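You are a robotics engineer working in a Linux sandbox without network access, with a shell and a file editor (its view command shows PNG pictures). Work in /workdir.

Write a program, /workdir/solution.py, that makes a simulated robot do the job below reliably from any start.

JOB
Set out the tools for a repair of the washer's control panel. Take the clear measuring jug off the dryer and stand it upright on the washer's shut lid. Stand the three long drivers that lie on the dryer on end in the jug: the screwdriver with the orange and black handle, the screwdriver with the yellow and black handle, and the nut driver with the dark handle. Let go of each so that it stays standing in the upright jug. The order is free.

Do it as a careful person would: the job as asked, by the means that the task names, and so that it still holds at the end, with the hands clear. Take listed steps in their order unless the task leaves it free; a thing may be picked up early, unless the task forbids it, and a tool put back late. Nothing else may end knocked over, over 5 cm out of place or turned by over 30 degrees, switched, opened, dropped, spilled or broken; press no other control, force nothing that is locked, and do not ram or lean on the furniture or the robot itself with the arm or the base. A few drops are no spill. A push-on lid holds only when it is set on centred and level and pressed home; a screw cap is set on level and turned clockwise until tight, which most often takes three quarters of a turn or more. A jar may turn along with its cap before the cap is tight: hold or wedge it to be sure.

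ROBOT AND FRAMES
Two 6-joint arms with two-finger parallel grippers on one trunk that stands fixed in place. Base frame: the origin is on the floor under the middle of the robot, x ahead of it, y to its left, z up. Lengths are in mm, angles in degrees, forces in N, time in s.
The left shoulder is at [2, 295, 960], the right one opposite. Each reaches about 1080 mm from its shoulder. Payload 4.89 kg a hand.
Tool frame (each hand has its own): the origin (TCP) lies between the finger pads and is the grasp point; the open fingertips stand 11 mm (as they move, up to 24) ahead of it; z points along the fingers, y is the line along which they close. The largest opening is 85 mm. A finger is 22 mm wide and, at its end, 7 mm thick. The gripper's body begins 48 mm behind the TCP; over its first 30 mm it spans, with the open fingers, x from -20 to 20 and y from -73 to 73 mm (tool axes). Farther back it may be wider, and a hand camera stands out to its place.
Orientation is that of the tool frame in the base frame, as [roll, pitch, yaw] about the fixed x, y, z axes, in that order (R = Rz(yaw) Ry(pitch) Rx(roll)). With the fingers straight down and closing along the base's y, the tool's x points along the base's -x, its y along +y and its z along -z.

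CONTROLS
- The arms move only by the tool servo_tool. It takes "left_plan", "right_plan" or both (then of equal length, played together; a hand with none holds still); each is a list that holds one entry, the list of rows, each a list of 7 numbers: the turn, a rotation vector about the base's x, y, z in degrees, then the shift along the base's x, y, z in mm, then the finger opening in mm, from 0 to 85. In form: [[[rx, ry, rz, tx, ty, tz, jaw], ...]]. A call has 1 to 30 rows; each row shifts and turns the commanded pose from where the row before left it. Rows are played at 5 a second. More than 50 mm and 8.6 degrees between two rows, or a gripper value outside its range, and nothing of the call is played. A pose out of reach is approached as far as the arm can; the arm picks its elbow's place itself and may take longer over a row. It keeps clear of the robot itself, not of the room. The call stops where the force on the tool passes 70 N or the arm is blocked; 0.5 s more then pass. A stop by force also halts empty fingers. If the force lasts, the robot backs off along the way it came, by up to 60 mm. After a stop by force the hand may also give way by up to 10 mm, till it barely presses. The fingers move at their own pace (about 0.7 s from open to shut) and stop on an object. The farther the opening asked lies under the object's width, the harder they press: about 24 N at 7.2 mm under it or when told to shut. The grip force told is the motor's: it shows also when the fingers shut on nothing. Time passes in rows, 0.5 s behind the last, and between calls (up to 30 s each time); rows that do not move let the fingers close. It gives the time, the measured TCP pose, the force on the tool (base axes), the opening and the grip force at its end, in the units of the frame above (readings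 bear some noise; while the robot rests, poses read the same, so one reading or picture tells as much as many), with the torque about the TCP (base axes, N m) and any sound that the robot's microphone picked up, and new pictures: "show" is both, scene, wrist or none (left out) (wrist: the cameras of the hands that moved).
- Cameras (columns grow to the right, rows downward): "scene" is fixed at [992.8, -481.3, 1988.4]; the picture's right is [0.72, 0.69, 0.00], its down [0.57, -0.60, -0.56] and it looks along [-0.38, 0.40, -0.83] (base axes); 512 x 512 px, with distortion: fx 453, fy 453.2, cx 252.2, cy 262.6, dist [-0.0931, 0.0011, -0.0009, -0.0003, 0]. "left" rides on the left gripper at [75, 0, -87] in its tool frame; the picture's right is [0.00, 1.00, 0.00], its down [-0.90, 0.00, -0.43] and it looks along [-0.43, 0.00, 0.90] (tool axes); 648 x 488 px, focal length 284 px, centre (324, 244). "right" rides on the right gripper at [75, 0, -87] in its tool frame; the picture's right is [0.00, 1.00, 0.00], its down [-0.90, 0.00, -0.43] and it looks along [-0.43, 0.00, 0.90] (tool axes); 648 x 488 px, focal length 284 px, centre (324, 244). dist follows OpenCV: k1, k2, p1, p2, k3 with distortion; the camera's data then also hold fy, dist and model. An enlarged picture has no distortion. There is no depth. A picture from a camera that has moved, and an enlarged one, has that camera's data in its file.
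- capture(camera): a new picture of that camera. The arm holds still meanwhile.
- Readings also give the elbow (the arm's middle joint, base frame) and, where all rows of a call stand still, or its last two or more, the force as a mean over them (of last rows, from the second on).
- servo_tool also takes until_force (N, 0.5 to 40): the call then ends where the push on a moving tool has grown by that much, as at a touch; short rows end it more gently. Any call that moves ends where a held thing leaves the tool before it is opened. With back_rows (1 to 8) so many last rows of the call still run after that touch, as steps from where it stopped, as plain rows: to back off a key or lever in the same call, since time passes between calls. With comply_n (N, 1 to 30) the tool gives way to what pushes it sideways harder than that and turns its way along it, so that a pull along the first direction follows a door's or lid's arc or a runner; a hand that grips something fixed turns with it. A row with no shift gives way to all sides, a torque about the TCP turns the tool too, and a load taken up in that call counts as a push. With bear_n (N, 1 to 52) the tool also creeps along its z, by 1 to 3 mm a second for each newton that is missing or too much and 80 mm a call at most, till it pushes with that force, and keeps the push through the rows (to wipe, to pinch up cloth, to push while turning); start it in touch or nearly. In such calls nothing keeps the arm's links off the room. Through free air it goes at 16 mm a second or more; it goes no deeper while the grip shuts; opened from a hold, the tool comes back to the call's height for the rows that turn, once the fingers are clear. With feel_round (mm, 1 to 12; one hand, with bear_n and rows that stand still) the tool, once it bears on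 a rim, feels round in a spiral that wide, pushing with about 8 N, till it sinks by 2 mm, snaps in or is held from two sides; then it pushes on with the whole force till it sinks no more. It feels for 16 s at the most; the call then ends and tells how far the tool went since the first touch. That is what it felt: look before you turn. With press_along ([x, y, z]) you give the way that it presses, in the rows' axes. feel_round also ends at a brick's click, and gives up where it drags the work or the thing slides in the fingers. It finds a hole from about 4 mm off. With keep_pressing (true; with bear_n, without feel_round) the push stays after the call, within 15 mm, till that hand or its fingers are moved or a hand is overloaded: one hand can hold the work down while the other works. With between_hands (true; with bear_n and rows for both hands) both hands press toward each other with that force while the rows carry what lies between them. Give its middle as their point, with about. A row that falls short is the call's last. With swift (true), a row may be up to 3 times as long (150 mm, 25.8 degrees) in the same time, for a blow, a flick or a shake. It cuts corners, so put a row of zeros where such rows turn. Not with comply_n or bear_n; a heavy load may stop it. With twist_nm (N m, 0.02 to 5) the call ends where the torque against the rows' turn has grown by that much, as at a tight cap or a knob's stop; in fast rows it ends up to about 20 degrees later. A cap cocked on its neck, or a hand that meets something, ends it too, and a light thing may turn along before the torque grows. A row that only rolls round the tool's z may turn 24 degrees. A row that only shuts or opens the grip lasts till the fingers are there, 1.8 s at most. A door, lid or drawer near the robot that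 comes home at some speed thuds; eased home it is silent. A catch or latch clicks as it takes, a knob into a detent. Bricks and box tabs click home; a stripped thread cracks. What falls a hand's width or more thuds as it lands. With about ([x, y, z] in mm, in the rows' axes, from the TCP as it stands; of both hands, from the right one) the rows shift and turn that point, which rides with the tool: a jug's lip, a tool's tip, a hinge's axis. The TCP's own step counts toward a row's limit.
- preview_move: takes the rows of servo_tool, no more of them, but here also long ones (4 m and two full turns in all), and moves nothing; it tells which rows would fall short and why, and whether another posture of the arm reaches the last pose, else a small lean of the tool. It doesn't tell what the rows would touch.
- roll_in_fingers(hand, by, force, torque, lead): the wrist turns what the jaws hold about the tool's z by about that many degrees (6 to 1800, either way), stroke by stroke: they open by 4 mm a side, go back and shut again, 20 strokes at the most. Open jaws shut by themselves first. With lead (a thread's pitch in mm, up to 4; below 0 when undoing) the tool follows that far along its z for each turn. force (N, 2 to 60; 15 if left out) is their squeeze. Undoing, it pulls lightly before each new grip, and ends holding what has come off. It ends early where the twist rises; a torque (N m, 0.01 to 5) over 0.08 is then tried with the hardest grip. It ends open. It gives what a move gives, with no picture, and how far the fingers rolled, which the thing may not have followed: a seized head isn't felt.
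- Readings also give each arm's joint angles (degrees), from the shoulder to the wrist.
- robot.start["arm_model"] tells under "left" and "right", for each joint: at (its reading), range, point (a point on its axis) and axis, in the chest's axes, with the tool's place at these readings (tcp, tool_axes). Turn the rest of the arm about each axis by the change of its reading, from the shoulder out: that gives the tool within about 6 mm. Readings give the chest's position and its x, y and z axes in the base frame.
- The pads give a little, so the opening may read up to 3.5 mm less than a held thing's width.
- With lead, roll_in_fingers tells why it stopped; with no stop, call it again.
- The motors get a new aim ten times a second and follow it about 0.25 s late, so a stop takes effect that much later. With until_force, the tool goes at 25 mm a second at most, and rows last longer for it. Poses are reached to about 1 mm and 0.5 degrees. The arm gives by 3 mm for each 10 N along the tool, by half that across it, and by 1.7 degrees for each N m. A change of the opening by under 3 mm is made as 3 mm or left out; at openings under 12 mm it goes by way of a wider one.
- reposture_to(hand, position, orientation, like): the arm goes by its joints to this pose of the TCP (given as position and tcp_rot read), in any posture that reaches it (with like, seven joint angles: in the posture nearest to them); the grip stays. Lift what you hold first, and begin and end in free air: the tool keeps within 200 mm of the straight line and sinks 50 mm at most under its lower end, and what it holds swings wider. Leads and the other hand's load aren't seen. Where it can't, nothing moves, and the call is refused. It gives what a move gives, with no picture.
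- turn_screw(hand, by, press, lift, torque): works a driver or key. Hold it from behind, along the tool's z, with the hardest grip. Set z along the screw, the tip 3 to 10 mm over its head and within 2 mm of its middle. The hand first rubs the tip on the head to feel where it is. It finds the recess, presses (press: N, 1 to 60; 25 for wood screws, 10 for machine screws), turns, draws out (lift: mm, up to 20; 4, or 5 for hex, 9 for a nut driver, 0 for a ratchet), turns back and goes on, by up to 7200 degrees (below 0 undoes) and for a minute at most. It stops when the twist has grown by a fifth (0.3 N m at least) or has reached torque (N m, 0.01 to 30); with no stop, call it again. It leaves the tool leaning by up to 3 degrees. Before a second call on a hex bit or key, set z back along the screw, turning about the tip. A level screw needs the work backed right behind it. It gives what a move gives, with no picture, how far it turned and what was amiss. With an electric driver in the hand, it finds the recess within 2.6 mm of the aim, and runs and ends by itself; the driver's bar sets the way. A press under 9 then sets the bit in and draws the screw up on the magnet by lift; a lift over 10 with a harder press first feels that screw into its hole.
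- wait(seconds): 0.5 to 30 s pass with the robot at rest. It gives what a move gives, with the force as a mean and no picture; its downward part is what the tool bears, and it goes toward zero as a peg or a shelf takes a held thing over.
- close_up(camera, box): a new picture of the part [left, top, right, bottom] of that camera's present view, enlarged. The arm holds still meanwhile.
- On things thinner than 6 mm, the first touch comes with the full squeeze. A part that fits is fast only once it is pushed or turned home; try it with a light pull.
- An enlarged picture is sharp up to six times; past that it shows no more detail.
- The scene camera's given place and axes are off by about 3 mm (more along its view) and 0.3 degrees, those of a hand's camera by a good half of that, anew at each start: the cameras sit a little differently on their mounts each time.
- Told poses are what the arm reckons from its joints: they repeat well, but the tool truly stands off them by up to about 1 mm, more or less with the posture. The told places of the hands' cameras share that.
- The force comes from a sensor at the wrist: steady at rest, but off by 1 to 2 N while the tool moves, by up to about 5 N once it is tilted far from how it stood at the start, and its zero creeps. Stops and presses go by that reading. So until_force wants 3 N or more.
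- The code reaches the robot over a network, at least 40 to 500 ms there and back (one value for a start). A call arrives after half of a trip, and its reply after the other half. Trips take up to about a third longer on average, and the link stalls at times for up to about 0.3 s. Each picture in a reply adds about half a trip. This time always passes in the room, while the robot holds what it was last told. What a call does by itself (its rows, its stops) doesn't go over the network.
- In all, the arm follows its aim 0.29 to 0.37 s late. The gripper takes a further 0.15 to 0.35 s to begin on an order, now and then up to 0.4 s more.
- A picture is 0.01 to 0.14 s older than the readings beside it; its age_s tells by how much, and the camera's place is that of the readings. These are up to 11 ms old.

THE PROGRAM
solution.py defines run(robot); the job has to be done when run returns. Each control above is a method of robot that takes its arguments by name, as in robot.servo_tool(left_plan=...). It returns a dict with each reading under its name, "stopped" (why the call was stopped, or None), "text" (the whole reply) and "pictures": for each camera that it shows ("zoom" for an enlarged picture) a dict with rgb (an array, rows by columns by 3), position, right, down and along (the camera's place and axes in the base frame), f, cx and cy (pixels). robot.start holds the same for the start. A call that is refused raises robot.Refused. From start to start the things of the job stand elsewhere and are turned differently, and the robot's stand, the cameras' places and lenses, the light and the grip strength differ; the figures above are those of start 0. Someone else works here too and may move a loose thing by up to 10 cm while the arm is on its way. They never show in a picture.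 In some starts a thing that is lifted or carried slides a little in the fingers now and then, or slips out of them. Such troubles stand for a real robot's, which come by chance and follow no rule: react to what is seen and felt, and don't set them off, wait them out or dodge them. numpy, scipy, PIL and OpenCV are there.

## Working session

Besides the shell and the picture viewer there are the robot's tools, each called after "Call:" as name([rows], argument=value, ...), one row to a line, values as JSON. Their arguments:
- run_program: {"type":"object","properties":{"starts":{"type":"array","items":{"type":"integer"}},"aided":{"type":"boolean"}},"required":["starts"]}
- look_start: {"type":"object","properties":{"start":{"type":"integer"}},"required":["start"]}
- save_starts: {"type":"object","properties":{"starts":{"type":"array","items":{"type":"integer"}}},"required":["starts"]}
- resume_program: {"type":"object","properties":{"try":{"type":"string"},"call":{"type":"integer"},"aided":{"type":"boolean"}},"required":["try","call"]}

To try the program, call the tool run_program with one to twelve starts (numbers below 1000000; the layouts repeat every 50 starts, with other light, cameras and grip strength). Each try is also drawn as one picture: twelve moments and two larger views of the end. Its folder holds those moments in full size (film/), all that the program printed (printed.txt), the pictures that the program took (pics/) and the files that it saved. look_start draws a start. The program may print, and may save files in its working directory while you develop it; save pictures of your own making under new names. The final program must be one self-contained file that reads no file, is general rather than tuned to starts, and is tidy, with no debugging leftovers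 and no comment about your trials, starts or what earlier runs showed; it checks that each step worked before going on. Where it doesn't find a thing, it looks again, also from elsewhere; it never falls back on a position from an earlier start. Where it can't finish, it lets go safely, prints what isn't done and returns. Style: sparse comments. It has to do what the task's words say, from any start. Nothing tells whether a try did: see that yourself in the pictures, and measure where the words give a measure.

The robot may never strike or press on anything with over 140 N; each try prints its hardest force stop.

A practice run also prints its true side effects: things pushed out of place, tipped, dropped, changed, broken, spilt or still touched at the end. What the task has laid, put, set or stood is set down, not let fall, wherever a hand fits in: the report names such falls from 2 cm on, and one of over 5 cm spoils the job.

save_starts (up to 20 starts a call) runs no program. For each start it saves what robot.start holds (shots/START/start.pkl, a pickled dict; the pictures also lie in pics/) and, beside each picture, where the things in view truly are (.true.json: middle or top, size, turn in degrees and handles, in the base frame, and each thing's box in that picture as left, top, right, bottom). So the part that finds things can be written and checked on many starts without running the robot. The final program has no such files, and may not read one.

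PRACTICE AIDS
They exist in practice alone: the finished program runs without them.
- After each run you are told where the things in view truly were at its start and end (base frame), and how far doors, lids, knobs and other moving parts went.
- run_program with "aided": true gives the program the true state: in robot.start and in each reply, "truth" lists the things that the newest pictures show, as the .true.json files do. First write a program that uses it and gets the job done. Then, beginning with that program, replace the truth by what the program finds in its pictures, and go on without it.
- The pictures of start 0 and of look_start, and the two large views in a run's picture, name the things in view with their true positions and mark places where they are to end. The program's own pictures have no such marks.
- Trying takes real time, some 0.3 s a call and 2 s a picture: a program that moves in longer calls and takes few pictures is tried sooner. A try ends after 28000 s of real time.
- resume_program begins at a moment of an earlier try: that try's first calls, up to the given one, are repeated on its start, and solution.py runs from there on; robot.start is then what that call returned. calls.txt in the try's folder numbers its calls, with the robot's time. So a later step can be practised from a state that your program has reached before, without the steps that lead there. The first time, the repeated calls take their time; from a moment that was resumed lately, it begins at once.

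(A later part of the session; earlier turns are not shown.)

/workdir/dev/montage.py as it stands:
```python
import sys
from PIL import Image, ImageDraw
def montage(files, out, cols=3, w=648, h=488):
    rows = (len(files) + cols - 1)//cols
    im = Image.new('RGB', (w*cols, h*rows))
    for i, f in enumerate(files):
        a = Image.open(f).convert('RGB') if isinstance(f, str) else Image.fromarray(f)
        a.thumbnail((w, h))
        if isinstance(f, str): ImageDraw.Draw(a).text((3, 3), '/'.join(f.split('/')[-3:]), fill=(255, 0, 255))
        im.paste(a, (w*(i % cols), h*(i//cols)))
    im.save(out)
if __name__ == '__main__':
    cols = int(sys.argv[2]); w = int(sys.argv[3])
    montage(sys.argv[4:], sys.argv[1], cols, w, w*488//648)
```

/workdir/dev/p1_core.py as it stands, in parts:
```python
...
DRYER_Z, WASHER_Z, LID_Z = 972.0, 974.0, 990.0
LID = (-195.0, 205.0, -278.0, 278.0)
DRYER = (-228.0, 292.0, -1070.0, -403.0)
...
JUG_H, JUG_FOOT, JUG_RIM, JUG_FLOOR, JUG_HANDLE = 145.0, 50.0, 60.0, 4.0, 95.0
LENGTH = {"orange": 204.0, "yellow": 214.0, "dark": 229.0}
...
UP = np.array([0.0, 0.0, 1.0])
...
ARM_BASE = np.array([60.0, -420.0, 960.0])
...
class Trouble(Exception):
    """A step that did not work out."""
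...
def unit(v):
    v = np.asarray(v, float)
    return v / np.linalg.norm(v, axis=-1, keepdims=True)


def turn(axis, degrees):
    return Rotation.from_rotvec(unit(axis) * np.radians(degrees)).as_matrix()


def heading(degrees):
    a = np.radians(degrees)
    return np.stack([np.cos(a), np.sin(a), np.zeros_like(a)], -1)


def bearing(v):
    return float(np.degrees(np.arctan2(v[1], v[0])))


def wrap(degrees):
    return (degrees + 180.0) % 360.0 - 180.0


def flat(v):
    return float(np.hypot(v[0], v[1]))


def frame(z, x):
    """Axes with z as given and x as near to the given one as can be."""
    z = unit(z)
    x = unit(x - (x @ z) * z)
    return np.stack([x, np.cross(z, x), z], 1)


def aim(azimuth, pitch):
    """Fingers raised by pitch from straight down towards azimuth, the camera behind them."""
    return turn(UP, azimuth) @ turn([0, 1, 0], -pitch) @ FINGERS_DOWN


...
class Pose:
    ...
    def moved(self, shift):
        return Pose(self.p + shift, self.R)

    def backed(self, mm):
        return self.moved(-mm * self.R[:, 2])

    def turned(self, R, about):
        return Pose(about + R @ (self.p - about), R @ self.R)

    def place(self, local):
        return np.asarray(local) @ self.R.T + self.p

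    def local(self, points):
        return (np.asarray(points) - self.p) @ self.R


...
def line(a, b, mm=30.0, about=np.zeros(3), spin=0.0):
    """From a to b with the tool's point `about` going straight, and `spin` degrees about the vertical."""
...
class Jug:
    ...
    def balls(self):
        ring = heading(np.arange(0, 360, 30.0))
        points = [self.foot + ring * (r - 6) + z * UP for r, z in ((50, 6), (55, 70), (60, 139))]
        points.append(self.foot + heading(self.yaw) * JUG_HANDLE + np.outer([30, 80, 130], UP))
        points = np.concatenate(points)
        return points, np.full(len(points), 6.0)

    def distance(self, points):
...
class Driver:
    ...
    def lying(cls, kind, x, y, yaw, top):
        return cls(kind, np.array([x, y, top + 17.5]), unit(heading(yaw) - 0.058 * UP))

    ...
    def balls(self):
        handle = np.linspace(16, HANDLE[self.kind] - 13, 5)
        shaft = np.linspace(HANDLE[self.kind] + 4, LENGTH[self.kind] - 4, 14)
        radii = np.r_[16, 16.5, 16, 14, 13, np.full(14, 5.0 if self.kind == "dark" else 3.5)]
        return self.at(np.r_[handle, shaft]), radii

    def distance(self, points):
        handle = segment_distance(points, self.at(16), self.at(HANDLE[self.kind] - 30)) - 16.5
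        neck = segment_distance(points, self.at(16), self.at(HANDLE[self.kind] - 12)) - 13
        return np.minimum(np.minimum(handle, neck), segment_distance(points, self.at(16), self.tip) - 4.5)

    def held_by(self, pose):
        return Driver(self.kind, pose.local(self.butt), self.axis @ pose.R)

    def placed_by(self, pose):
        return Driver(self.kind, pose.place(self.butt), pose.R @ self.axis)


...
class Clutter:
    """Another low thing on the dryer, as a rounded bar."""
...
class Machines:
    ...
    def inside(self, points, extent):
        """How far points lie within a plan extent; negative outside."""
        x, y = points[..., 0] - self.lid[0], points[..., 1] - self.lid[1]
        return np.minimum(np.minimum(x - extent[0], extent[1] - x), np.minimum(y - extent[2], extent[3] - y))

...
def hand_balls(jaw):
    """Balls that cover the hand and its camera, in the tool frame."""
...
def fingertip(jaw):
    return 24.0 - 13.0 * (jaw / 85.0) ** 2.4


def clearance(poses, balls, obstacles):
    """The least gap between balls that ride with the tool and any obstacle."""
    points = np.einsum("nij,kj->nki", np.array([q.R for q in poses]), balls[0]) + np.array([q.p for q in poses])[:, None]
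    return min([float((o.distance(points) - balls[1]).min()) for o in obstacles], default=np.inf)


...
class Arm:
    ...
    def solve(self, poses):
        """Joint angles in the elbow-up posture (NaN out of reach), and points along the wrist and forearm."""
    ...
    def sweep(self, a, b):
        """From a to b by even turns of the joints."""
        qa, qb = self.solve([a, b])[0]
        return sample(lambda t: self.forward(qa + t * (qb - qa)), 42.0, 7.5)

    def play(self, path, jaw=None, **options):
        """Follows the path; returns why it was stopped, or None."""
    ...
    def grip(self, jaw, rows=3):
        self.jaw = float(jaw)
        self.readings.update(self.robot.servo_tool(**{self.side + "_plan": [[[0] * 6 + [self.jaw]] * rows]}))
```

```bash
cd /workdir/dev; cat > p2_plan.py <<'EOF'


# ---------------------------------------------------------------- planning

JUG_JAW, DRIVER_JAW, RELEASE_JAW = 50.0, 60.0, 48.0
APPROACH, JUG_LIFT, DRIVER_LIFT = 110.0, 46.0, 48.0


def joined(*parts):
    return np.concatenate([b[0] for b in parts]), np.concatenate([b[1] for b in parts])


def carried(thing, pose):
    points, radii = thing.balls()
    return pose.local(points), radii


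def rim_grasp(jug, where, sense, pitch, camera):
    """One finger inside and one outside the wall, pointing down and along it."""
    out, along = heading(where), sense * heading(where + 90)
    rise = unit(UP + out * (JUG_RIM - JUG_FOOT) / JUG_H)
    z = -np.cos(np.radians(pitch)) * rise + np.sin(np.radians(pitch)) * along
    pads = jug.foot + (JUG_RIM - 3) * out + JUG_H * UP - 17 * rise
    return Pose(pads - 5 * z, frame(z, camera * along))


def jug_spots(arm, machines):
    """Places on the lid, from the farthest in that is easy to reach to its near corner."""
    corner = machines.lid + [LID[0] + 115, LID[2] + 100, 0]
    spots = [corner + t * (machines.lid - corner) for t in np.linspace(1, 0, 11)]
    return [s for s in spots[:-1] if flat(s - ARM_BASE) < 890] + spots[-1:]


def plan_jug(arm, jug, machines, others, goal):
    """The best grasp of the jug and a low way to the goal."""
    hand, options = hand_balls(JUG_JAW), []
    for off, side, sense, pitch, camera in product((55, 70, 85, 100, 115, 128), (-1, 1), (-1, 1),
                                                   (15, 25, 33, 40, 47, 55), (-1, 1)):
        grasp = rim_grasp(jug, jug.yaw + side * off, sense, pitch, camera)
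        ends = [grasp.backed(APPROACH), grasp, grasp.moved(JUG_LIFT * UP)]
        slack = arm.slack(ends, [machines])
        if slack > 0:
            gap = min(clearance(ends[:2], hand, [machines] + others), clearance(ends[:2], hand, [jug]) + 6)
            if gap > 8:
                options.append((min(gap, 22) + min(slack, 12) - abs(off - 88) / 5 - pitch / 4 - 4 * camera, grasp))
    for _, grasp in sorted(options, key=lambda o: -o[0]):
        load = joined(hand_balls(5), carried(jug, grasp))
        foot = grasp.local(jug.foot)
        lifted = grasp.moved((DRYER_Z + JUG_LIFT - jug.foot[2]) * UP if jug.foot[2] < LID_Z - 5 else 25 * UP)
        away = lifted.moved([-np.clip(jug.foot[0] - machines.lid[0] - 130, 0, 110), 0, 0])
        for off in (0, -15, 15, -30, 30, -45, 45):
            spin = wrap(bearing(goal - arm.base) + off - bearing(grasp.R[:, 2]))
            down = grasp.turned(turn(UP, spin), jug.foot).moved(goal - jug.foot)
            above = down.moved([0, 0, lifted.p[2] - down.p[2]])
            path = line(lifted, away, 20) + line(away, above, 24, foot, spin)
            if arm.slack([lifted] + path + [down, down.backed(APPROACH)], [machines]) > 3 and \
                    clearance(path, load, [machines]) > min(10, clearance([lifted], load, [machines]) - 1):
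                return grasp, lifted, path, down
    return None


def driver_grasp(driver, at, tilt, camera=1, roll=0.0):
    """Across the handle, the fingers leaning towards the tip by tilt and the camera on the tip's side (1) or not."""
    along = heading(driver.yaw)
    z = turn(along, roll) @ (np.sin(np.radians(tilt)) * along - np.cos(np.radians(tilt)) * UP)
    R = frame(z, camera * along)
    top = driver.butt[2] - 17.5
    lowest = fingertip(32) * -z[2] + 11 * abs(R[2, 0]) + 22 * abs(R[2, 1])
    point = driver.at(at)
    return Pose(point - z * (top + 3.0 + lowest - point[2]) / -z[2], R)


def pick_gap(arm, grasp, machines, others):
    """Room for the hand on its way to a lying driver, or -1 where the arm can't go."""
    ends = [grasp.backed(APPROACH), grasp.backed(40), grasp]
    if arm.slack(ends + [grasp.moved((DRIVER_LIFT + 18) * UP)], [machines]) <= 0:
        return -1.0
    points, radii = hand_balls(DRIVER_JAW)
    body = points[:, 2] < -45
    if clearance(ends, (points[body], radii[body]), [machines]) < 12:
        return -1.0
    return clearance(ends, (points, radii), others)


def standing_grasp(arm, driver, machines, others, room=7.0):
    """A grasp near the butt from which the driver can be stood in the jug."""
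    for tilt in (43, 36, 29):
        grasp = driver_grasp(driver, 31, tilt)
        if pick_gap(arm, grasp, machines, others) > room:
            return grasp
    return None


def hand_for(held, goal, azimuth):
    """The hand's pose, pointing towards azimuth, that puts the held driver at the goal."""
    R = frame(goal.axis, heading(azimuth)) @ frame(held.axis, UP).T
    return Pose(goal.tip - R @ held.tip, R)


def leaning(kind, jug, towards, back, aside, share):
    """A driver with its tip on the jug's floor, leaning by a share of the way to the rim."""
    depth = JUG_H - JUG_FLOOR
    reach = np.sqrt((JUG_RIM - 3) ** 2 - aside ** 2) + back
    lean = share * (np.arctan2(reach, depth) - np.arcsin(19.5 / np.hypot(reach, depth)))
    up = np.cos(lean) * UP + np.sin(lean) * heading(towards)
    tip = jug.foot + JUG_FLOOR * UP - back * heading(towards) + aside * heading(towards + 90)
    return Driver(kind, tip + LENGTH[kind] * up, -up)


def entry_length(goal):
    return (JUG_H + 22) / -goal.axis[2]


def insertions(arm, held, jug, standing, machines, tried=()):
    """Ways to stand the held driver in the jug, best first: (goal, the hand's pose there)."""
    ahead = bearing(jug.foot - arm.base)
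    hand, (points, radii) = hand_balls(RELEASE_JAW), held.balls()
    options = []
    for towards, back, aside, share in product(range(-165, 181, 15), (22, 8), (0, -14, 14), (1.0, 0.5)):
        goal = leaning(held.kind, jug, ahead + towards, back, aside, share)
        if any(flat(goal.tip - t.tip) < 12 and flat(goal.butt - t.butt) < 30 for t in tried):
            continue
        way = np.concatenate([goal.balls()[0] - s * goal.axis for s in (0, 50, 100, entry_length(goal))])
        gap = min([(o.distance(way) - np.tile(radii, 4)).min() for o in standing], default=20.0)
        merit = min(gap, 12) * 1.5 + 16 * share + back / 5 - abs(aside) / 7
        if len(standing) < 2:
            merit -= abs(abs(towards) - 62) / 4
        if gap > -4:
            options.append((merit, goal))
    ranked = []
    for merit, goal in sorted(options, key=lambda o: -o[0])[:90]:
        for off in (0, -18, 18, -36, 36):
            final = hand_for(held, goal, ahead + off)
            ends = [final.moved(-goal.axis * 90), final, final.backed(40), final.backed(90)]
            slack = arm.slack(ends, [machines])
            if slack > 0:
                gap = min(clearance(ends, hand, standing + [machines]), clearance(ends, hand, [jug]) + 4)
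                if gap > 2:
                    ranked.append((merit + min(gap, 18) * 1.5 + min(slack, 8) - abs(off) / 9, goal, final))
    return [(goal, final) for _, goal, final in sorted(ranked, key=lambda o: -o[0])]


def entry_poses(arm, held, goal, final):
    """The hand's poses with the tip just over the rim and half way down, tilted back where reach is short."""
    mouth = final.moved(-goal.axis * entry_length(goal))
    tip = mouth.place(held.tip)
    sideways = np.cross(final.R[:, 2], UP)
    for tilt in (0, 8, 16, 24, 32, 40):
        over = mouth.turned(turn(sideways, tilt), tip)
        path = line(over, final.moved(-goal.axis * 80), 14, held.tip)
        if arm.slack([over] + path) > 2:
            return over, path + line(path[-1], final.moved(-goal.axis * 14), 12)
    return None, None


def way_up(arm, start, held, over, obstacles):
    """From a level driver beside the jug to one with its tip over the mouth."""
    load = joined(hand_balls(32), held.balls())
    tip, goal = start.place(held.tip), over.place(held.tip)
    for extra in (0, 25, 50, 75):
        corner = np.r_[tip[:2], goal[2] + extra]
        turning = Rotation.from_matrix(over.R @ start.R.T).as_rotvec()
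        knots = []
        for share, point in ((0.35, corner), (0.85, goal + extra * UP)):
            R = Rotation.from_rotvec(turning * share).as_matrix() @ start.R
            knots.append(Pose(point - R @ held.tip, R))
        path = [q for a, b in zip([start] + knots, knots + [over]) for q in line(a, b, 24, held.tip)]
        if arm.slack([start] + path, obstacles[:1]) > 0 and clearance(path, load, obstacles) > 6:
            return path
    return None


def level_way(arm, start, end, held, machines, obstacles):
    """A way that keeps the driver level and low over the machines."""
    load, middle = joined(hand_balls(32), held.balls()), held.at(70)
    need = min(8.0, clearance([start], load, obstacles + [machines]) - 1)
    spin = wrap(bearing(end.R @ held.axis) - bearing(start.R @ held.axis))
    here, there = start.place(middle), end.place(middle)
    stops = [None] + [np.r_[machines.lid[:2] + offset, there[2]] for offset in ((-70, -600), (-70, -760), (-70, -460), (-20, -100))]
    for stop, total in product(stops, (spin, spin - np.sign(spin) * 360)):
        if stop is None:
            path = line(start, end, 26, middle, total)
        else:
            first = start.moved(stop - here)
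            second = first.turned(turn(UP, total), stop)
            path = line(start, first, 26) + line(first, second, 26, middle, total) + line(second, end, 26, middle)
        if arm.slack([start] + path, [machines]) > 0 and clearance(path, load, obstacles + [machines]) > need:
            return path
    return None


def waiting_pose(arm, grasp, held, jug):
    """The hand with the driver level and low, its tip pointing at the jug from the arm's side."""
    yaw = 80.0 if arm.side == "right" else -80.0
    pose = grasp.turned(turn(UP, yaw - bearing(grasp.R @ held.axis)), grasp.p)
    tip = np.r_[(jug.foot - 135 * heading(yaw))[:2], DRYER_Z + DRIVER_LIFT + 5]
    return pose.moved(tip - pose.place(held.tip))


def plan_entry(arm, start, held, jug, standing, machines, tried=()):
    """The best insertion that can be reached from start: (goal, final pose, way up, way down)."""
    for goal, final in insertions(arm, held, jug, standing, machines, tried)[:25]:
        over, down = entry_poses(arm, held, goal, final)
        up = over and way_up(arm, start, held, over, [machines, jug] + standing)
        if up and clearance(down, held.balls(), standing) > -5:
            return goal, final, up, down
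    return None


def shifting_grasps(arm, driver, machines, others):
    """Grasps near the driver's centre of mass, for laying it down elsewhere."""
    options = []
    for at, tilt, camera, roll in product((62, 40), (0, -14, 14, -28, 28, -42, 42), (1, -1), (0, -13, 13)):
        if tilt * camera > -30:
            grasp = driver_grasp(driver, at, tilt, camera, roll)
            gap = pick_gap(arm, grasp, machines, others)
            if gap > 0:
                slack = arm.slack([grasp.moved(60 * UP)])
                options.append((min(gap, 14) * 2 + min(slack, 10) - abs(tilt) / 7 - abs(roll) + at / 5, grasp))
    return [grasp for _, grasp in sorted(options, key=lambda o: -o[0])]


def plan_shift(arm, taker, driver, machines, others):
    """How the arm lays a driver where the taker has a good grasp of it: (grasp, lifted, way, down)."""
    places = []
    for dx, dy, yaw in product(range(-130, 161, 58), range(-960, -470, 60), range(-150, 181, 30)):
        x, y, _ = machines.lid + [dx, dy, 0] - 70 * heading(yaw)
        goal = Driver.lying(driver.kind, x, y, yaw, DRYER_Z)
        points = goal.balls()[0]
        if machines.inside(points, DRYER).min() > 40 and all(o.distance(points).min() > 40 for o in others):
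            places.append((flat(goal.at(70) - driver.at(70)) + abs(wrap(yaw - driver.yaw)), goal))
    grasps = shifting_grasps(arm, driver, machines, others)[:8]
    for _, goal in sorted(places, key=lambda o: o[0]):
        retake = driver_grasp(goal, 31, 43)
        if taker.slack([retake.moved(70 * UP), retake.backed(APPROACH)]) < 12 or pick_gap(taker, retake, machines, others) < 25:
            continue
        for grasp in grasps:
            held = driver.held_by(grasp)
            down = grasp.turned(turn(UP, goal.yaw - driver.yaw), driver.butt).moved(goal.butt - driver.butt)
            if pick_gap(arm, down, machines, others) > 15:
                lifted = grasp.moved(DRIVER_LIFT * UP)
                path = level_way(arm, lifted, down.moved([0, 0, lifted.p[2] - down.p[2]]), held, machines, others)
                if path:
                    return grasp, lifted, path, down
    return None
EOF
cat > truthlib.py <<'EOF'
KIND = {'cross screwdriver': 'orange', 'flat screwdriver': 'yellow', 'nut driver': 'dark'}
def true_things(things):
    out = {}
    for t in things:
        c = np.array(t['centre'], float)
        if t['name'] == 'washer lid': out['machines'] = Machines(np.array([c[0], c[1] + 1, LID_Z]))
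        elif t['name'] == 'measuring jug':
            f = c - 14 * heading(t['yaw']); f[2] = t['foot_top_z'][0]; out['jug'] = Jug(f, t['yaw']); out['jug_tilt'] = t['tilt']
        elif t['name'] in KIND:
            k = KIND[t['name']]
            if t['foot_top_z'][1] - t['foot_top_z'][0] < 50:
                b = c - LENGTH[k] / 2 * heading(t['yaw']); out[k] = Driver.lying(k, b[0], b[1], t['yaw'], DRYER_Z if c[2] < 997 else c[2] - 15)
            else:
                a = unit(c - t['handles'][0]); out[k] = Driver(k, c - a * LENGTH[k] / 2, a)
        elif 'soap' in t['name']:
            h = heading(t['yaw']); out['soap'] = Clutter(c - 20 * h, c + 20 * h, 34)
    return out
EOF
cat > t2.py <<'EOF'
for f in ('p1_core.py','p2_plan.py','truthlib.py'): exec(open(f).read())
import pickle,time,json,sys
np.set_printoptions(suppress=True,precision=0)
for s in range(30):
    d = pickle.load(open(f'/workdir/shots/{s}/start.pkl', 'rb'))
    T=true_things(json.load(open(f'/workdir/shots/{s}/pics/000_scene.true.json'))['things'])
    arm=Arm(None,'right',d); M=T['machines']; t0=time.time()
    ds=[T[k] for k in LENGTH]
    goal=jug_spots(arm,M)[0]
    pj=plan_jug(arm,T['jug'],M,ds,goal)
    if pj is None: print(s,'NO JUG PLAN'); continue
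    g=pj[0]; spin=bearing(pj[3].R[:,2])-bearing(g.R[:,2])
    txt=f"{s} goal {goal-M.lid} r={flat(goal-arm.base):.0f} pitch {np.degrees(np.arccos(-g.R[2,2])):.0f} off {wrap(bearing(g.p-T['jug'].foot)-T['jug'].yaw):.0f} cam {g.R[2,0]:.1f}|"
    jug=Jug(goal,T['jug'].yaw+spin); standing=[]
    for D in ds:
        oth=[o for o in ds if o is not D and o.kind not in [x.kind for x in standing]]+[jug]+standing
        g=standing_grasp(arm,D,M,oth)
        if g is None:
            ps=plan_shift(arm,arm,D,M,oth)
            if ps is None: txt+=' NOSHIFT'; continue
            D=D.held_by(ps[0]).placed_by(ps[3]); g=standing_grasp(arm,D,M,oth); txt+=' shift'
        held=D.held_by(g); w=waiting_pose(arm,g,held,jug)
        lw=level_way(arm,g.moved(DRIVER_LIFT*UP),w,held,M,oth)
        pe=plan_entry(arm,w,held,jug,standing,M)
        txt+=f" t{np.degrees(np.arccos(-g.R[2,2])):.0f} lw={len(lw) if lw else None}"
        if pe is None: txt+=' NOENTRY'; continue
        G=pe[0]; ah=bearing(jug.foot-arm.base)
        txt+=f" a{wrap(bearing(-G.axis)-ah):.0f} l{np.degrees(np.arccos(-G.axis[2])):.0f} c{clearance([pe[1]],hand_balls(48),standing+[jug]):.0f}/{min(99,clearance(pe[3]+[pe[1]],held.balls(),standing)):.0f} |"
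        standing.append(G)
    print(txt,f'{time.time()-t0:.1f}s')
EOF
python3 t2.py
```

```text
0 goal [ -80. -178.    0.] r=880 pitch 25 off 72 cam -0.4| t43 lw=10 a-60 l11 c23/99 | shift t43 lw=63 a105 l17 c17/3 | t29 lw=24 a-165 l17 c23/5 | 1.1s
1 goal [ -80. -178.    0.] r=950 pitch 33 off 88 cam -0.5| t43 lw=None a-75 l11 c18/99 | t43 lw=10 a105 l18 c11/5 | t36 lw=20 a-180 l17 c13/-2 | 0.9s
2 goal [ -48. -107.    0.] r=878 pitch 15 off -84 cam -0.3| shift t43 lw=54 a-60 l11 c23/99 | t43 lw=35 a105 l17 c17/3 | t36 lw=20 a-165 l17 c23/5 | 1.1s
3 goal [ -64. -142.    0.] r=875 pitch 15 off -86 cam -0.3| shift t43 lw=13 a-60 l11 c23/99 | t36 lw=44 a105 l17 c17/3 | t43 lw=29 a-165 l17 c24/5 | 1.2s
4 goal [ -48. -107.    0.] r=878 pitch 15 off -84 cam -0.3| shift t43 lw=57 a-60 l11 c23/99 | t43 lw=55 a105 l17 c17/3 | t43 lw=40 a-165 l17 c24/5 | 1.1s
5 goal [-32. -71.   0.] r=878 pitch 15 off 86 cam -0.3| t29 lw=48 a-60 l11 c22/99 | t43 lw=11 a105 l17 c17/3 | t43 lw=19 a-165 l17 c24/5 | 0.9s
6 goal [ -48. -107.    0.] r=876 pitch 15 off -84 cam -0.3| shift t43 lw=57 a-60 l11 c23/99 | t43 lw=30 a105 l17 c17/3 | t29 lw=25 a-165 l17 c23/5 | 1.2s
7 goal [ -64. -142.    0.] r=878 pitch 15 off 86 cam -0.3| t43 lw=32 a-60 l11 c23/99 | shift t43 lw=58 a105 l17 c17/3 | t43 lw=15 a-165 l17 c24/5 | 1.1s
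8 goal [ -64. -142.    0.] r=878 pitch 25 off -87 cam -0.4| shift t43 lw=14 a-60 l11 c23/99 | t43 lw=11 a105 l17 c17/3 | t43 lw=21 a-165 l17 c24/5 | 1.0s
9 goal [ -48. -107.    0.] r=878 pitch 25 off 83 cam -0.4| shift t43 lw=15 a-60 l11 c23/99 | shift t43 lw=55 a105 l17 c17/3 | t43 lw=10 a-165 l17 c24/5 | 1.2s
10 goal [ -48. -107.    0.] r=878 pitch 25 off -98 cam -0.4| t43 lw=9 a-60 l11 c23/99 | t43 lw=8 a105 l17 c17/3 | t36 lw=22 a-165 l17 c23/5 | 0.9s
11 goal [ -48. -107.    0.] r=878 pitch 15 off 99 cam -0.3| t43 lw=43 a-60 l11 c23/99 | t43 lw=18 a105 l17 c17/3 | t43 lw=12 a-165 l17 c24/5 | 0.9s
12 goal [ -48. -107.    0.] r=878 pitch 15 off 84 cam -0.3| shift t43 lw=None a-60 l11 c23/99 | t43 lw=12 a105 l17 c17/3 | t43 lw=26 a-165 l17 c24/5 | 1.1s
13 goal [ -80. -178.    0.] r=950 pitch 33 off -97 cam -0.5| shift t43 lw=None a-75 l11 c18/99 | t43 lw=None a105 l18 c11/5 | t43 lw=39 a-180 l17 c13/-2 | 1.1s
14 goal [ -80. -178.    0.] r=960 pitch 33 off -88 cam -0.5| t43 lw=11 a-90 l17 c10/99 | t43 lw=63 a135 l22 c14/21 | t43 lw=19 a-150 l22 c16/4 | 0.9s
15 goal [ -48. -107.    0.] r=878 pitch 25 off 87 cam -0.4| shift t43 lw=53 a-60 l11 c23/99 | t43 lw=44 a105 l17 c17/3 | t43 lw=30 a-165 l17 c24/5 | 1.0s
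16 goal [ -64. -142.    0.] r=878 pitch 15 off -99 cam -0.3| t43 lw=41 a-60 l11 c23/99 | t43 lw=7 a105 l17 c17/3 | t43 lw=20 a-165 l17 c24/5 | 0.9s
17 goal [ -80. -178.    0.] r=874 pitch 25 off 98 cam -0.4| t43 lw=62 a-60 l11 c23/99 | t43 lw=14 a105 l17 c17/3 | t43 lw=26 a-165 l17 c24/5 | 0.9s
18 goal [ -80. -178.    0.] r=874 pitch 25 off -83 cam -0.4| shift t43 lw=57 a-60 l11 c23/99 | shift t43 lw=63 a105 l17 c17/3 | t43 lw=5 a-165 l17 c24/5 | 1.4s
19 goal [ -80. -178.    0.] r=960 pitch 33 off -88 cam -0.5| shift t43 lw=54 a-90 l17 c10/99 | shift t43 lw=64 a135 l22 c14/21 | t43 lw=17 a-150 l22 c16/4 | 1.2s
20 goal [-32. -71.   0.] r=878 pitch 15 off -84 cam -0.3| t43 lw=None a-60 l11 c23/99 | t43 lw=25 a105 l17 c17/3 | t43 lw=27 a-165 l17 c24/5 | 0.9s
21 goal [-32. -71.   0.] r=878 pitch 15 off -86 cam -0.3| t43 lw=10 a-60 l11 c23/99 | t43 lw=13 a105 l17 c17/3 | t43 lw=20 a-165 l17 c24/5 | 0.9s
22 goal [ -48. -107.    0.] r=878 pitch 15 off 86 cam -0.3| t43 lw=14 a-60 l11 c23/99 | t43 lw=15 a105 l17 c17/3 | t43 lw=9 a-165 l17 c24/5 | 0.9s
23 goal [ -48. -107.    0.] r=878 pitch 15 off 84 cam -0.3| t29 lw=48 a-60 l11 c22/99 | shift t43 lw=9 a105 l17 c17/3 | t43 lw=31 a-165 l17 c24/5 | 1.1s
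24 goal [ -48. -107.    0.] r=878 pitch 15 off 86 cam -0.3| shift t43 lw=51 a-60 l11 c23/99 | shift t43 lw=17 a105 l17 c17/3 | t43 lw=35 a-165 l17 c24/5 | 1.3s
25 goal [ -48. -107.    0.] r=878 pitch 25 off -87 cam -0.4| t43 lw=57 a-60 l11 c23/99 | shift t43 lw=55 a105 l17 c17/3 | t43 lw=8 a-165 l17 c24/5 | 1.1s
26 goal [ -48. -107.    0.] r=876 pitch 25 off 87 cam -0.4| shift t43 lw=54 a-60 l11 c23/99 | t43 lw=19 a105 l17 c17/3 | t43 lw=17 a-165 l17 c24/5 | 1.1s
27 goal [ -64. -142.    0.] r=875 pitch 15 off 84 cam -0.3| t36 lw=43 a-60 l11 c23/99 | t43 lw=10 a105 l17 c17/3 | t43 lw=30 a-165 l17 c24/5 | 0.9s
28 goal [ -48. -107.    0.] r=878 pitch 15 off 86 cam -0.3| t43 lw=53 a-60 l11 c23/99 | t43 lw=14 a105 l17 c17/3 | t43 lw=20 a-165 l17 c24/5 | 0.9s
29 goal [ -80. -178.    0.] r=880 pitch 15 off -84 cam -0.3| shift t43 lw=58 a-60 l11 c23/99 | t43 lw=31 a105 l17 c17/3 | t43 lw=30 a-165 l17 c24/5 | 1.1s
```

```bash
cd /workdir/dev; cat > exec_aided.py <<'EOF'

def look_from(point, target, up_hint):
    """Hand pose with the camera at point, looking at target through the free part of the picture."""
    view = unit(target - point)
    R = frame(view, up_hint)
    R = R @ turn([0, 1, 0], 8)
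    return Pose(point - R @ [75, 0, -87], R)

def run(robot):
    np.set_printoptions(suppress=True, precision=1)
    rd = dict(robot.start); R, L = Arm(robot, 'right', rd), Arm(robot, 'left', rd)
    T = true_things(rd['truth']); M = T['machines']
    def snap(*cams):
        for c in cams:
            r = robot.capture(camera=c); T.update(true_things(r['truth']))
        return r
    def show(tag, a=R, st=None):
        print(tag, 't', rd['t'], 'stop', st, 'w', a.width, 'F', a.force, 'T', rd[a.side + '_torque'], 'gf', rd[a.side + '_grasp_force'], [l for l in rd['text'].split('\n') if 'sound' in l.lower() or 'hear' in l.lower()])
    def travel(a, goal, jaw, obst):
        start = a.pose
        for up in (0, 60, 120, 180):
            k = [start, start.moved(up * UP - 0.4 * up * unit((start.p - a.base) * [1, 1, 0])), goal.moved(up * UP - 0.4 * up * unit((goal.p - a.base) * [1, 1, 0])), goal]
            if np.isnan(a.solve(k)[0]).any(): continue
            path = [q for u, v in zip(k, k[1:]) for q in a.sweep(u, v)]
            if clearance(path, hand_balls(85), obst) > min(30, clearance([start, goal], hand_balls(85), obst) - 3):
                st = a.play(path, jaw); show('travel', a, st); return
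        raise Trouble('no way')
    def obst(skip=None):
        return [T[k] for k in ('jug', 'soap', *LENGTH) if k in T and k != skip]
    travel(L, Pose(np.array([520., 450, 1330]), aim(0, 15)), 85, [M]); snap('left')
    travel(R, Pose(np.array([M.lid[0] - 160, M.lid[1] - 735, 1330]), aim(0, 15)), 85, [M]); snap('right', 'scene')
    goal = jug_spots(R, M)[0]
    eye = goal + [-90, 330, 400]
    travel(L, look_from(eye, goal + 90 * UP, eye - goal), 85, [M]); snap('left')
    grasp, lifted, path, down = plan_jug(R, T['jug'], M, obst('jug'), goal)
    travel(R, grasp.backed(APPROACH), JUG_JAW, [M] + obst()); snap('right', 'scene')
    grasp, lifted, path, down = plan_jug(R, T['jug'], M, obst('jug'), goal)
    travel(R, grasp.backed(APPROACH), JUG_JAW, [M] + obst())
    show('in', R, R.play(line(R.pose, grasp, 12), until_force=8))
    R.grip(0, 5); show('shut'); snap('right')
    print(T['jug'])
    show('lift', R, R.play(line(R.pose, lifted, 10) + [lifted] * 3)); snap('right'); print(T['jug'], T['jug_tilt'])
    show('carry', R, R.play(path + [path[-1]] * 3)); snap('right', 'left'); print(T['jug'], T['jug_tilt'], goal)
    show('lower', R, R.play(line(R.pose, down.moved(10 * UP), 6)))
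    show('touch', R, R.play(line(R.pose, down.moved(-10 * UP), 1.2), until_force=4)); print('dz', R.pose.p - down.p)
    R.grip(JUG_JAW); show('open')
    show('back', R, R.play(line(R.pose, R.pose.backed(APPROACH), 15))); snap('right', 'left'); print(T['jug'], T['jug_tilt'])
    standing = []
    for k in LENGTH:
        for attempt in range(6):
            oth = obst(k); D = T[k]
            g = standing_grasp(R, D, M, oth); ps = None
            if g is None:
                ps = plan_shift(R, R, D, M, oth); g = ps[0]
            travel(R, g.backed(APPROACH), DRIVER_JAW, [M] + obst()); snap('right', 'scene')
            if flat(T[k].butt - D.butt) > 4: print('MOVED', k, D, T[k]); continue
            R.play(line(R.pose, g.backed(25), 20))
            show('in', R, R.play(line(R.pose, g, 5), until_force=8))
            R.grip(0, 5); show('shut ' + k)
            held = D.held_by(g)
            show('lift', R, R.play(line(R.pose, g.moved(DRIVER_LIFT * UP), 10) + [g.moved(DRIVER_LIFT * UP)] * 3)); r = snap('right'); print([t for t in r['truth'] if KIND.get(t['name']) == k])
            if ps:
                show('carry', R, R.play(ps[2])); R.play(line(R.pose, ps[3].moved(6 * UP), 10))
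                show('touch', R, R.play(line(R.pose, ps[3].moved(-3 * UP), 1.2), until_force=4)); print('dz', R.pose.p - ps[3].p)
                R.grip(DRIVER_JAW); R.play(line(R.pose, R.pose.backed(APPROACH), 20)); snap('right'); continue
            w = waiting_pose(R, g, held, T['jug'])
            show('carry', R, R.play(level_way(R, R.pose, w, held, M, oth))); snap('right'); r = snap('left'); print([t for t in r['truth'] if KIND.get(t['name']) == k], held.placed_by(R.pose).at(LENGTH[k] / 2))
            G, final, up, dn = plan_entry(R, R.pose, held, T['jug'], [T[s] for s in standing], M)
            show('up', R, R.play(up + [up[-1]] * 3)); snap('right', 'left'); print('true', T[k], 'thought', held.placed_by(R.pose))
            show('down', R, R.play(dn))
            show('touch', R, R.play(line(R.pose, final.moved(G.axis * 12), 1.2), until_force=3.5)); print('short', (final.p - R.pose.p) @ G.axis)
            snap('left'); print('true', T[k], 'goal', G)
            R.grip(RELEASE_JAW, 5); show('open')
            show('back', R, R.play(line(R.pose, R.pose.backed(90), 12))); snap('right', 'left', 'scene')
            standing.append(k)
            for s in standing: print('   ', s, 'tip', T[s].tip - T['jug'].foot, 'butt', T[s].butt - T['jug'].foot)
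            print(T['jug'], T['jug_tilt'])
            break
EOF
cat p1_core.py p2_plan.py truthlib.py exec_aided.py > ../solution.py
```

```text
(no output)
```

Call:
run_program(starts=[22], aided=true)

```text
start 22: the program ran to its end; ended at 157 s after 94 calls; force stops 0; side effects: none; picture: runs/004_start22/film.png
truly, at the start (base frame, mm): measuring jug middle [869.0, -122.0, 1044.0], turned 69.0 degrees; washer lid middle [683.0, 349.0, 985.0], turned to -0.0 degrees (shut 0.0, open 104.0); cross screwdriver middle [864.0, -307.0, 987.0], turned 16.0 degrees; flat screwdriver middle [668.0, -431.0, 987.0], turned -2.0 degrees; nut driver middle [538.0, -192.0, 987.0], turned 28.0 degrees
truly, at the end (base frame, mm): measuring jug middle [637.0, 257.0, 1064.0], turned 84.0 degrees; washer lid middle [683.0, 349.0, 985.0], turned to -0.0 degrees (shut 0.0, open 104.0); cross screwdriver middle [639.0, 245.0, 1086.0], turned -180.0 degrees; flat screwdriver middle [636.0, 210.0, 1097.0], turned 129.0 degrees; nut driver middle [612.0, 257.0, 1104.0], turned -17.0 degrees
truly, parts that move: washer lid turns from 0 (shut) to 104 (open) degrees: -0 at the start, -0 to -0 on the way, -0 at the end; dryer heat dial turns from 0 (shut) to 120 (open) degrees: 0 at the start, 0 to 0 on the way, 0 at the end; dryer wrinkle care dial turns from 0 (shut) to 60 (open) degrees: 0 at the start, 0 to 0 on the way, 0 at the end; washer start button slides from 0 (shut) to 5 (open) mm: -0 at the start, -0 to -0 on the way, -0 at the end; dryer timer dial turns from 0 (shut) to 180 (open) degrees: -0 at the start, -0 to -0 on the way, -0 at the end; washer cycle dial turns from 0 (shut) to 250 (open) degrees: 0 at the start, 0 to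 0 on the way, 0 at the end; dryer drum turns from 0 (shut) to 360 (open) degrees: 0 at the start, 0 to 0 on the way, 0 at the end; washer temperature dial turns from 0 (shut) to 120 (open) degrees: 0 at the start, 0 to 0 on the way, 0 at the end
rray([ 655.2,  193.8, 1201.7]), axis=array([-0.2,  0.2, -1. ])) goal Driver(kind='yellow', butt=array([ 654.3,  190.3, 1200.7]), axis=array([-0.2,  0.2, -1. ]))
open t 115.8 stop None w 48.8 F [-0.1  1.  -0.1] T [-0.06, -0.02, 0.06] gf 0.0 []
back t 118.0 stop None w 48.8 F [-0.2  1.4 -0.6] T [-0.05, -0.04, 0.01] gf 0.0 []
    orange tip [-54.8   2.1  10.3] butt [ 61.7   5.7 177.7]
    yellow tip [-20.9  -5.4   4.6] butt [ 21.8 -58.8 207.4]
Jug(foot=array([635.5, 243.1, 992. ]), yaw=84.0) 0
travel t 124.8 stop None w 60.8 F [0.6 1.8 0. ] T [-0.16, 0.05, -0.06] gf 0.0 []
in t 128.6 stop None w 60.4 F [ 0.3  1.2 -0.5] T [-0.1, -0.01, 0.0] gf 0.0 []
shut dark t 130.9 stop None w 33.6 F [ 0.4  1.2 -0.2] T [-0.15, 0.06, -0.01] gf 23.5 []
lift t 133.1 stop None w 33.6 F [ 0.6  1.7 -2.2] T [-0.19, 0.05, -0.06] gf 23.4 []
[{'name': 'nut driver', 'centre': [537.0, -192.0, 1035.0], 'size': [229.0, 34.0, 30.0], 'yaw': 28.0, 'tilt': 0, 'foot_top_z': [1020.0, 1050.0], 'handles': [[477.0, -224.0, 1035.0]]}]
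carry t 135.9 stop None w 33.6 F [ 0.3 -0.1 -0.6] T [-0.09, 0.06, 0.11] gf 23.9 []
[{'name': 'nut driver', 'centre': [590.0, -3.0, 1035.0], 'size': [229.0, 34.0, 30.0], 'yaw': 81.0, 'tilt': 1, 'foot_top_z': [1019.0, 1051.0], 'handles': [[579.0, -70.0, 1035.0]]}] [ 592.2   -2.6 1031.8]
up t 144.8 stop None w 33.6 F [ 0.1  1.7 -1.9] T [-0.11, -0.03, -0.06] gf 23.0 []
true Driver(kind='dark', butt=array([ 511.5,  284.4, 1377. ]), axis=array([ 0.3, -0.1, -0.9])) thought Driver(kind='dark', butt=array([ 510.7,  281.1, 1375.7]), axis=array([ 0.4, -0.1, -0.9]))
down t 148.6 stop None w 33.6 F [ 0.1  1.  -1.4] T [-0.08, 0.03, 0.01] gf 23.5 []
touch t 151.9 stop stopped in row 14 (right hand): the force on the tool changed by as much as was asked; the commanded pose now lies on the row's line, as far along as the tool got w 33.6 F [ 0.2  2.5 -0.3] T [-0.1, -0.12, -0.08] gf 23.8 []
short 1.425650814655907
true Driver(kind='dark', butt=array([ 575.5,  271.5, 1211.3]), axis=array([ 0.4, -0.1, -0.9])) goal Driver(kind='dark', butt=array([ 576.5,  268.8, 1208.7]), axis=array([ 0.4, -0.1, -0.9]))
open t 154.1 stop None w 48.0 F [ 0.2  2.  -0.3] T [-0.15, -0.03, -0.08] gf 0.1 []
back t 156.4 stop None w 47.6 F [ 0.2  2.1 -0.7] T [-0.13, -0.03, -0.13] gf 0.1 []
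    orange tip [-56.    1.9  11.1] butt [ 62.9   1.9 176.9]
    yellow tip [-20.6  -8.5   3. ] butt [ 21.6 -57.7 207. ]
    dark tip [19.   0.3  6.6] butt [-66.1  27.5 217.4]
Jug(foot=array([635.5, 243.1, 992. ]), yaw=84.0) 0
```

```bash
cd /workdir; cat runs/004_start22/printed.txt | cut -c1-260 | head -48; ls runs/004_start22/pics | tr '\n' ' '
```

```text
travel t 3.3 stop None w 85.2 F [-0.6  0.1 -0.1] T [-0.05, -0.09, -0.05] gf 0.1 []
travel t 5.5 stop None w 85.2 F [0.5 1.1 0.1] T [-0.18, 0.08, -0.04] gf 0.1 []
travel t 10.2 stop None w 85.2 F [-3.9 -1.2 -1.3] T [-0.11, -0.28, 0.49] gf 0.0 []
travel t 14.4 stop None w 50.4 F [0.7 0.1 0.6] T [-0.02, 0.11, 0.05] gf 0.1 []
travel t 16.1 stop None w 50.4 F [ 1.3 -0.2  0.9] T [0.02, 0.2, 0.08] gf 0.0 []
in t 21.1 stop None w 50.0 F [-0.1  0.3  1.1] T [-0.07, 0.03, 0.01] gf 0.1 []
shut t 23.6 stop None w 4.8 F [-0.3  0.2  0.9] T [0.01, 0.18, 0.03] gf 21.5 []
Jug(foot=array([ 865.4, -134.2,  972. ]), yaw=71.0)
lift t 26.0 stop None w 4.8 F [ 0.3  0.4 -0.9] T [-0.02, 0.15, 0.02] gf 21.7 []
Jug(foot=array([ 865.4, -134.2, 1016. ]), yaw=71.0) 1
carry t 31.6 stop None w 4.8 F [ 0.7 -0.3 -0.4] T [0.03, 0.2, 0.07] gf 21.8 []
Jug(foot=array([ 637.,  244., 1018.]), yaw=86.0) 1 [635.  243.2 990. ]
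lower t 33.3 stop None w 4.8 F [ 0.2  0.2 -0.7] T [-0.05, 0.14, 0.03] gf 21.6 []
touch t 35.9 stop stopped in row 10 (right hand): the force on the tool changed by as much as was asked; the commanded pose now lies on the row's line, as far along as the tool got w 4.8 F [0.9 0.3 1.5] T [0.02, 0.16, 0.07] gf 21.7 []
dz [0.2 0.  2. ]
open t 37.8 stop None w 49.6 F [-0.1 -0.2  0.7] T [0.04, 0.02, 0.06] gf 0.1 []
back t 40.0 stop None w 49.6 F [ 0.6 -0.4  0.2] T [0.06, 0.09, 0.08] gf 0.1 []
Jug(foot=array([636.5, 243.1, 992. ]), yaw=84.0) 0
travel t 49.0 stop None w 59.6 F [ 0.2  1.8 -0.9] T [-0.19, -0.05, -0.12] gf 0.1 []
in t 52.6 stop None w 59.6 F [ 0.4  1.6 -0.3] T [-0.2, 0.01, -0.09] gf 0.0 []
shut orange t 54.9 stop None w 33.6 F [ 0.2  1.7 -0.8] T [-0.19, -0.05, -0.1] gf 23.6 []
lift t 57.1 stop None w 33.6 F [ 0.1  2.2 -1.7] T [-0.26, -0.01, -0.16] gf 24.0 []
[{'name': 'cross screwdriver', 'centre': [864.0, -307.0, 1035.0], 'size': [204.0, 34.0, 31.0], 'yaw': 16.0, 'tilt': 0, 'foot_top_z': [1019.0, 1051.0], 'handles': [[810.0, -322.0, 1035.0]]}]
carry t 60.5 stop None w 33.6 F [ 0.2 -0.5 -0.3] T [-0.01, 0.04, 0.11] gf 23.8 []
[{'name': 'cross screwdriver', 'centre': [596.0, 11.0, 1035.0], 'size': [204.0, 34.0, 31.0], 'yaw': 80.0, 'tilt': 0, 'foot_top_z': [1019.0, 1051.0], 'handles': [[586.0, -45.0, 1034.0]]}] [ 595.9    9.8 1031.5]
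up t 67.7 stop None w 33.6 F [-0.2  0.4 -1.2] T [0.02, -0.03, 0.1] gf 23.7 []
true Driver(kind='orange', butt=array([ 675.1,  212.1, 1363.8]), axis=array([-0.2,  0.1, -1. ])) thought Driver(kind='orange', butt=array([ 672.4,  209. , 1363.5]), axis=array([-0.1,  0.2, -1. ]))
down t 71.2 stop None w 33.6 F [ 0.1  0.7 -0.7] T [-0.07, 0.01, 0.05] gf 23.5 []
touch t 74.7 stop stopped in row 15 (right hand): the force on the tool changed by as much as was asked; the commanded pose now lies on the row's line, as far along as the tool got w 33.6 F [-0.3  0.5  0.1] T [-0.03, -0.04, 0.01] gf 23.3 []
short 0.22168420467460848
true Driver(kind='orange', butt=array([ 655.5,  241.8, 1196.2]), axis=array([-0.2, -0. , -1. ])) goal Driver(kind='orange', butt=array([ 653.7,  239.7, 1196.1]), axis=array([-0.2,  0. , -1. ]))
open t 76.9 stop None w 48.4 F [ 0.   0.7 -0.1] T [-0.05, -0.01, 0.04] gf 0.1 []
back t 79.2 stop None w 48.4 F [ 0.1  0.9 -0.1] T [-0.08, -0.01, 0.04] gf 0.0 []
    orange tip [-53.9   2.1   9.7] butt [ 60.9   5.7 178.3]
Jug(foot=array([635.5, 243.1, 992. ]), yaw=84.0) 0
travel t 87.5 stop None w 60.4 F [ 0.8  2.  -1. ] T [-0.27, -0.03, -0.16] gf 0.1 []
in t 91.0 stop None w 60.4 F [ 0.4  2.  -0.8] T [-0.27, -0.04, -0.18] gf 0.1 []
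shut yellow t 93.3 stop None w 33.6 F [ 0.4  1.9 -0.1] T [-0.26, 0.01, -0.16] gf 23.7 []
lift t 95.6 stop None w 33.6 F [ 0.1  2.2 -1.5] T [-0.28, -0.01, -0.2] gf 23.6 []
[{'name': 'flat screwdriver', 'centre': [669.0, -431.0, 1035.0], 'size': [214.0, 34.0, 31.0], 'yaw': -2.0, 'tilt': 1, 'foot_top_z': [1020.0, 1051.0], 'handles': [[609.0, -429.0, 1035.0]]}]
carry t 99.3 stop None w 33.6 F [ 0.   0.2 -0.6] T [-0.08, 0.01, 0.08] gf 24.0 []
[{'name': 'flat screwdriver', 'centre': [593.0, 6.0, 1034.0], 'size': [214.0, 34.0, 31.0], 'yaw': 80.0, 'tilt': 1, 'foot_top_z': [1018.0, 1051.0], 'handles': [[583.0, -54.0, 1034.0]]}] [ 592.8    5.1 1029.9]
up t 106.4 stop None w 33.6 F [ 0.   0.2 -0.5] T [-0.06, 0.01, 0.1] gf 24.0 []
true Driver(kind='yellow', butt=array([ 684.3,  150.5, 1369. ]), axis=array([-0.2,  0.2, -1. ])) thought Driver(kind='yellow', butt=array([ 683.8,  147.8, 1368.3]), axis=array([-0.2,  0.2, -1. ]))
down t 109.9 stop None w 33.6 F [ 0.   0.6 -1.1] T [-0.02, -0.04, 0.09] gf 23.5 []
touch t 113.6 stop stopped in row 15 (right hand): the force on the tool changed by as much as was asked; the commanded pose now lies on the row's line, as far along as the tool got w 33.6 F [-0.1  0.8  0.6] T [0.03, -0.07, 0.03] gf 24.4 []
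short 0.4672321489985107
true Driver(kind='yellow', butt=array([ 655.2,  193.8, 1201.7]), axis=array([-0.2,  0.2, -1. ])) goal Driver(kind='yellow', butt=array([ 654.3,  190.3, 1200.7]), axis=array([-0.2,  0.2, -1. ]))
000_left.json 000_left.png 000_right.json 000_right.png 000_scene.json 000_scene.png 002_left.json 002_left.png 005_right.json 005_right.png 006_scene.json 006_scene.png 008_left.json 008_left.png 011_right.json 011_right.png 012_scene.json 012_scene.png 017_right.json 017_right.png 019_right.json 019_right.png 022_right.json 022_right.png 023_left.json 023_left.png 029_right.json 029_right.png 030_left.json 030_left.png 034_right.json 034_right.png 035_scene.json 035_scene.png 041_right.json 041_right.png 044_right.json 044_right.png 045_left.json 045_left.png 048_right.json 048_right.png 049_left.json 049_left.png 053_left.json 053_left.png 056_right.json 056_right.png 057_left.json 057_left.png 058_scene.json 058_scene.png 062_right.json 062_right.png 063_scene.json 063_scene.png 069_right.json 069_right.png 072_right.json 072_right.png 073_left.json 073_left.png 076_right.json 076_right.png 077_left.json 077_left.png 081_left.json 081_left.png 084_right.json 084_right.png 085_left.json 085_left.png 086_scene.json 086_scene.png 089_right.json 089_right.png 090_scene.json 090_scene.png 096_right.json 096_right.png 098_right.json 098_right.png 099_left.json 099_left.png 103_right.json 103_right.png 104_left.json 104_left.png 108_left.json 108_left.png 112_right.json 112_right.png 113_left.json 113_left.png 114_scene.json 114_scene.png 
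```

View /workdir/runs/004_start22/film.png

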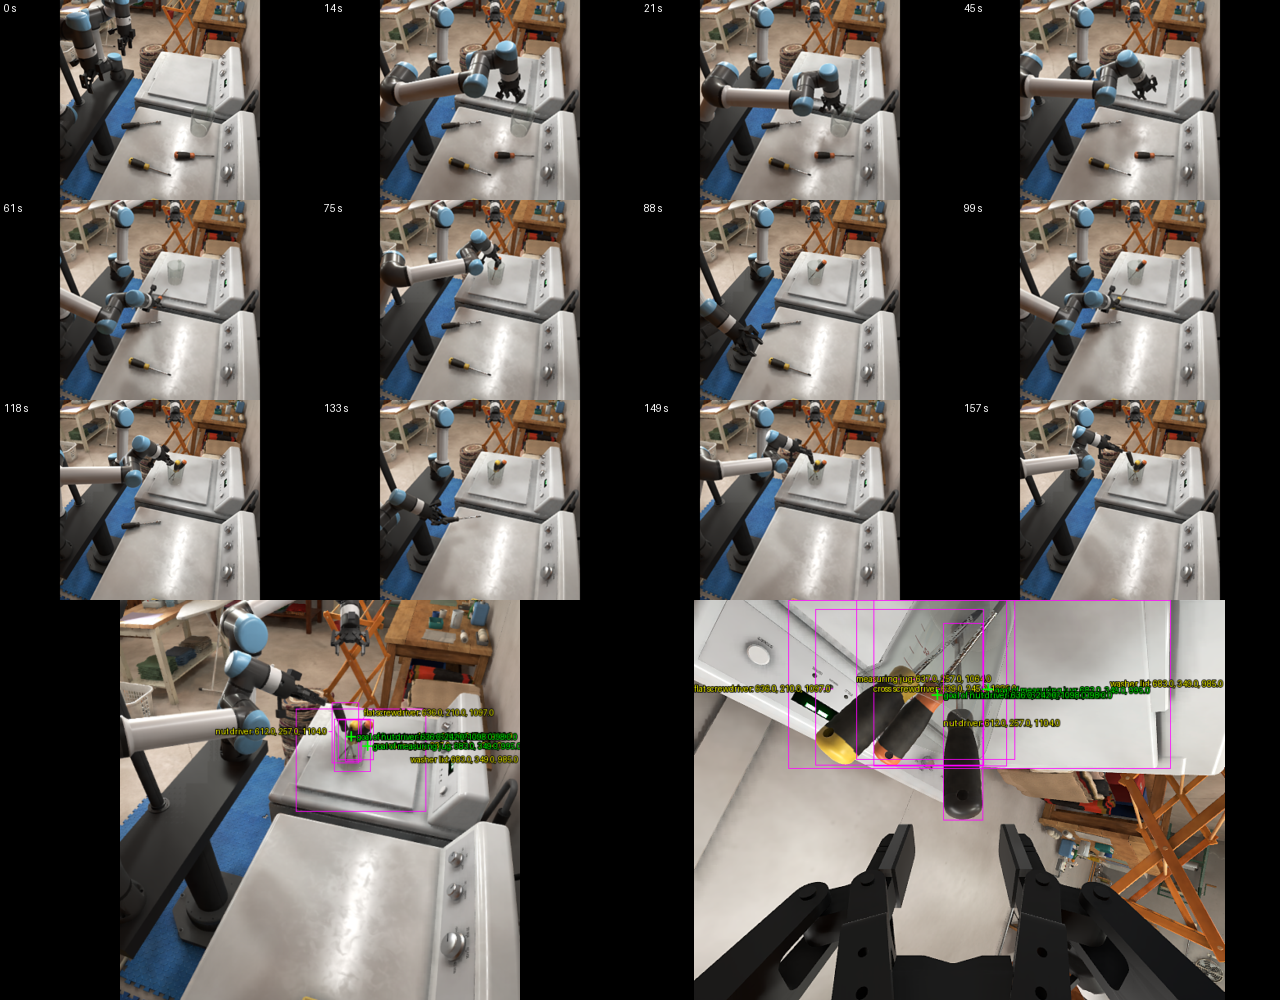

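```bash
cd /workdir; P=runs/004_start22/pics; python3 dev/montage.py /tmp/a.png 3 600 $P/011_right.png $P/019_right.png $P/029_right.png $P/030_left.png $P/034_right.png $P/044_right.png $P/045_left.png $P/049_left.png $P/048_right.png $P/085_left.png $P/104_left.png $P/113_left.png
```

```text
(no output)
```

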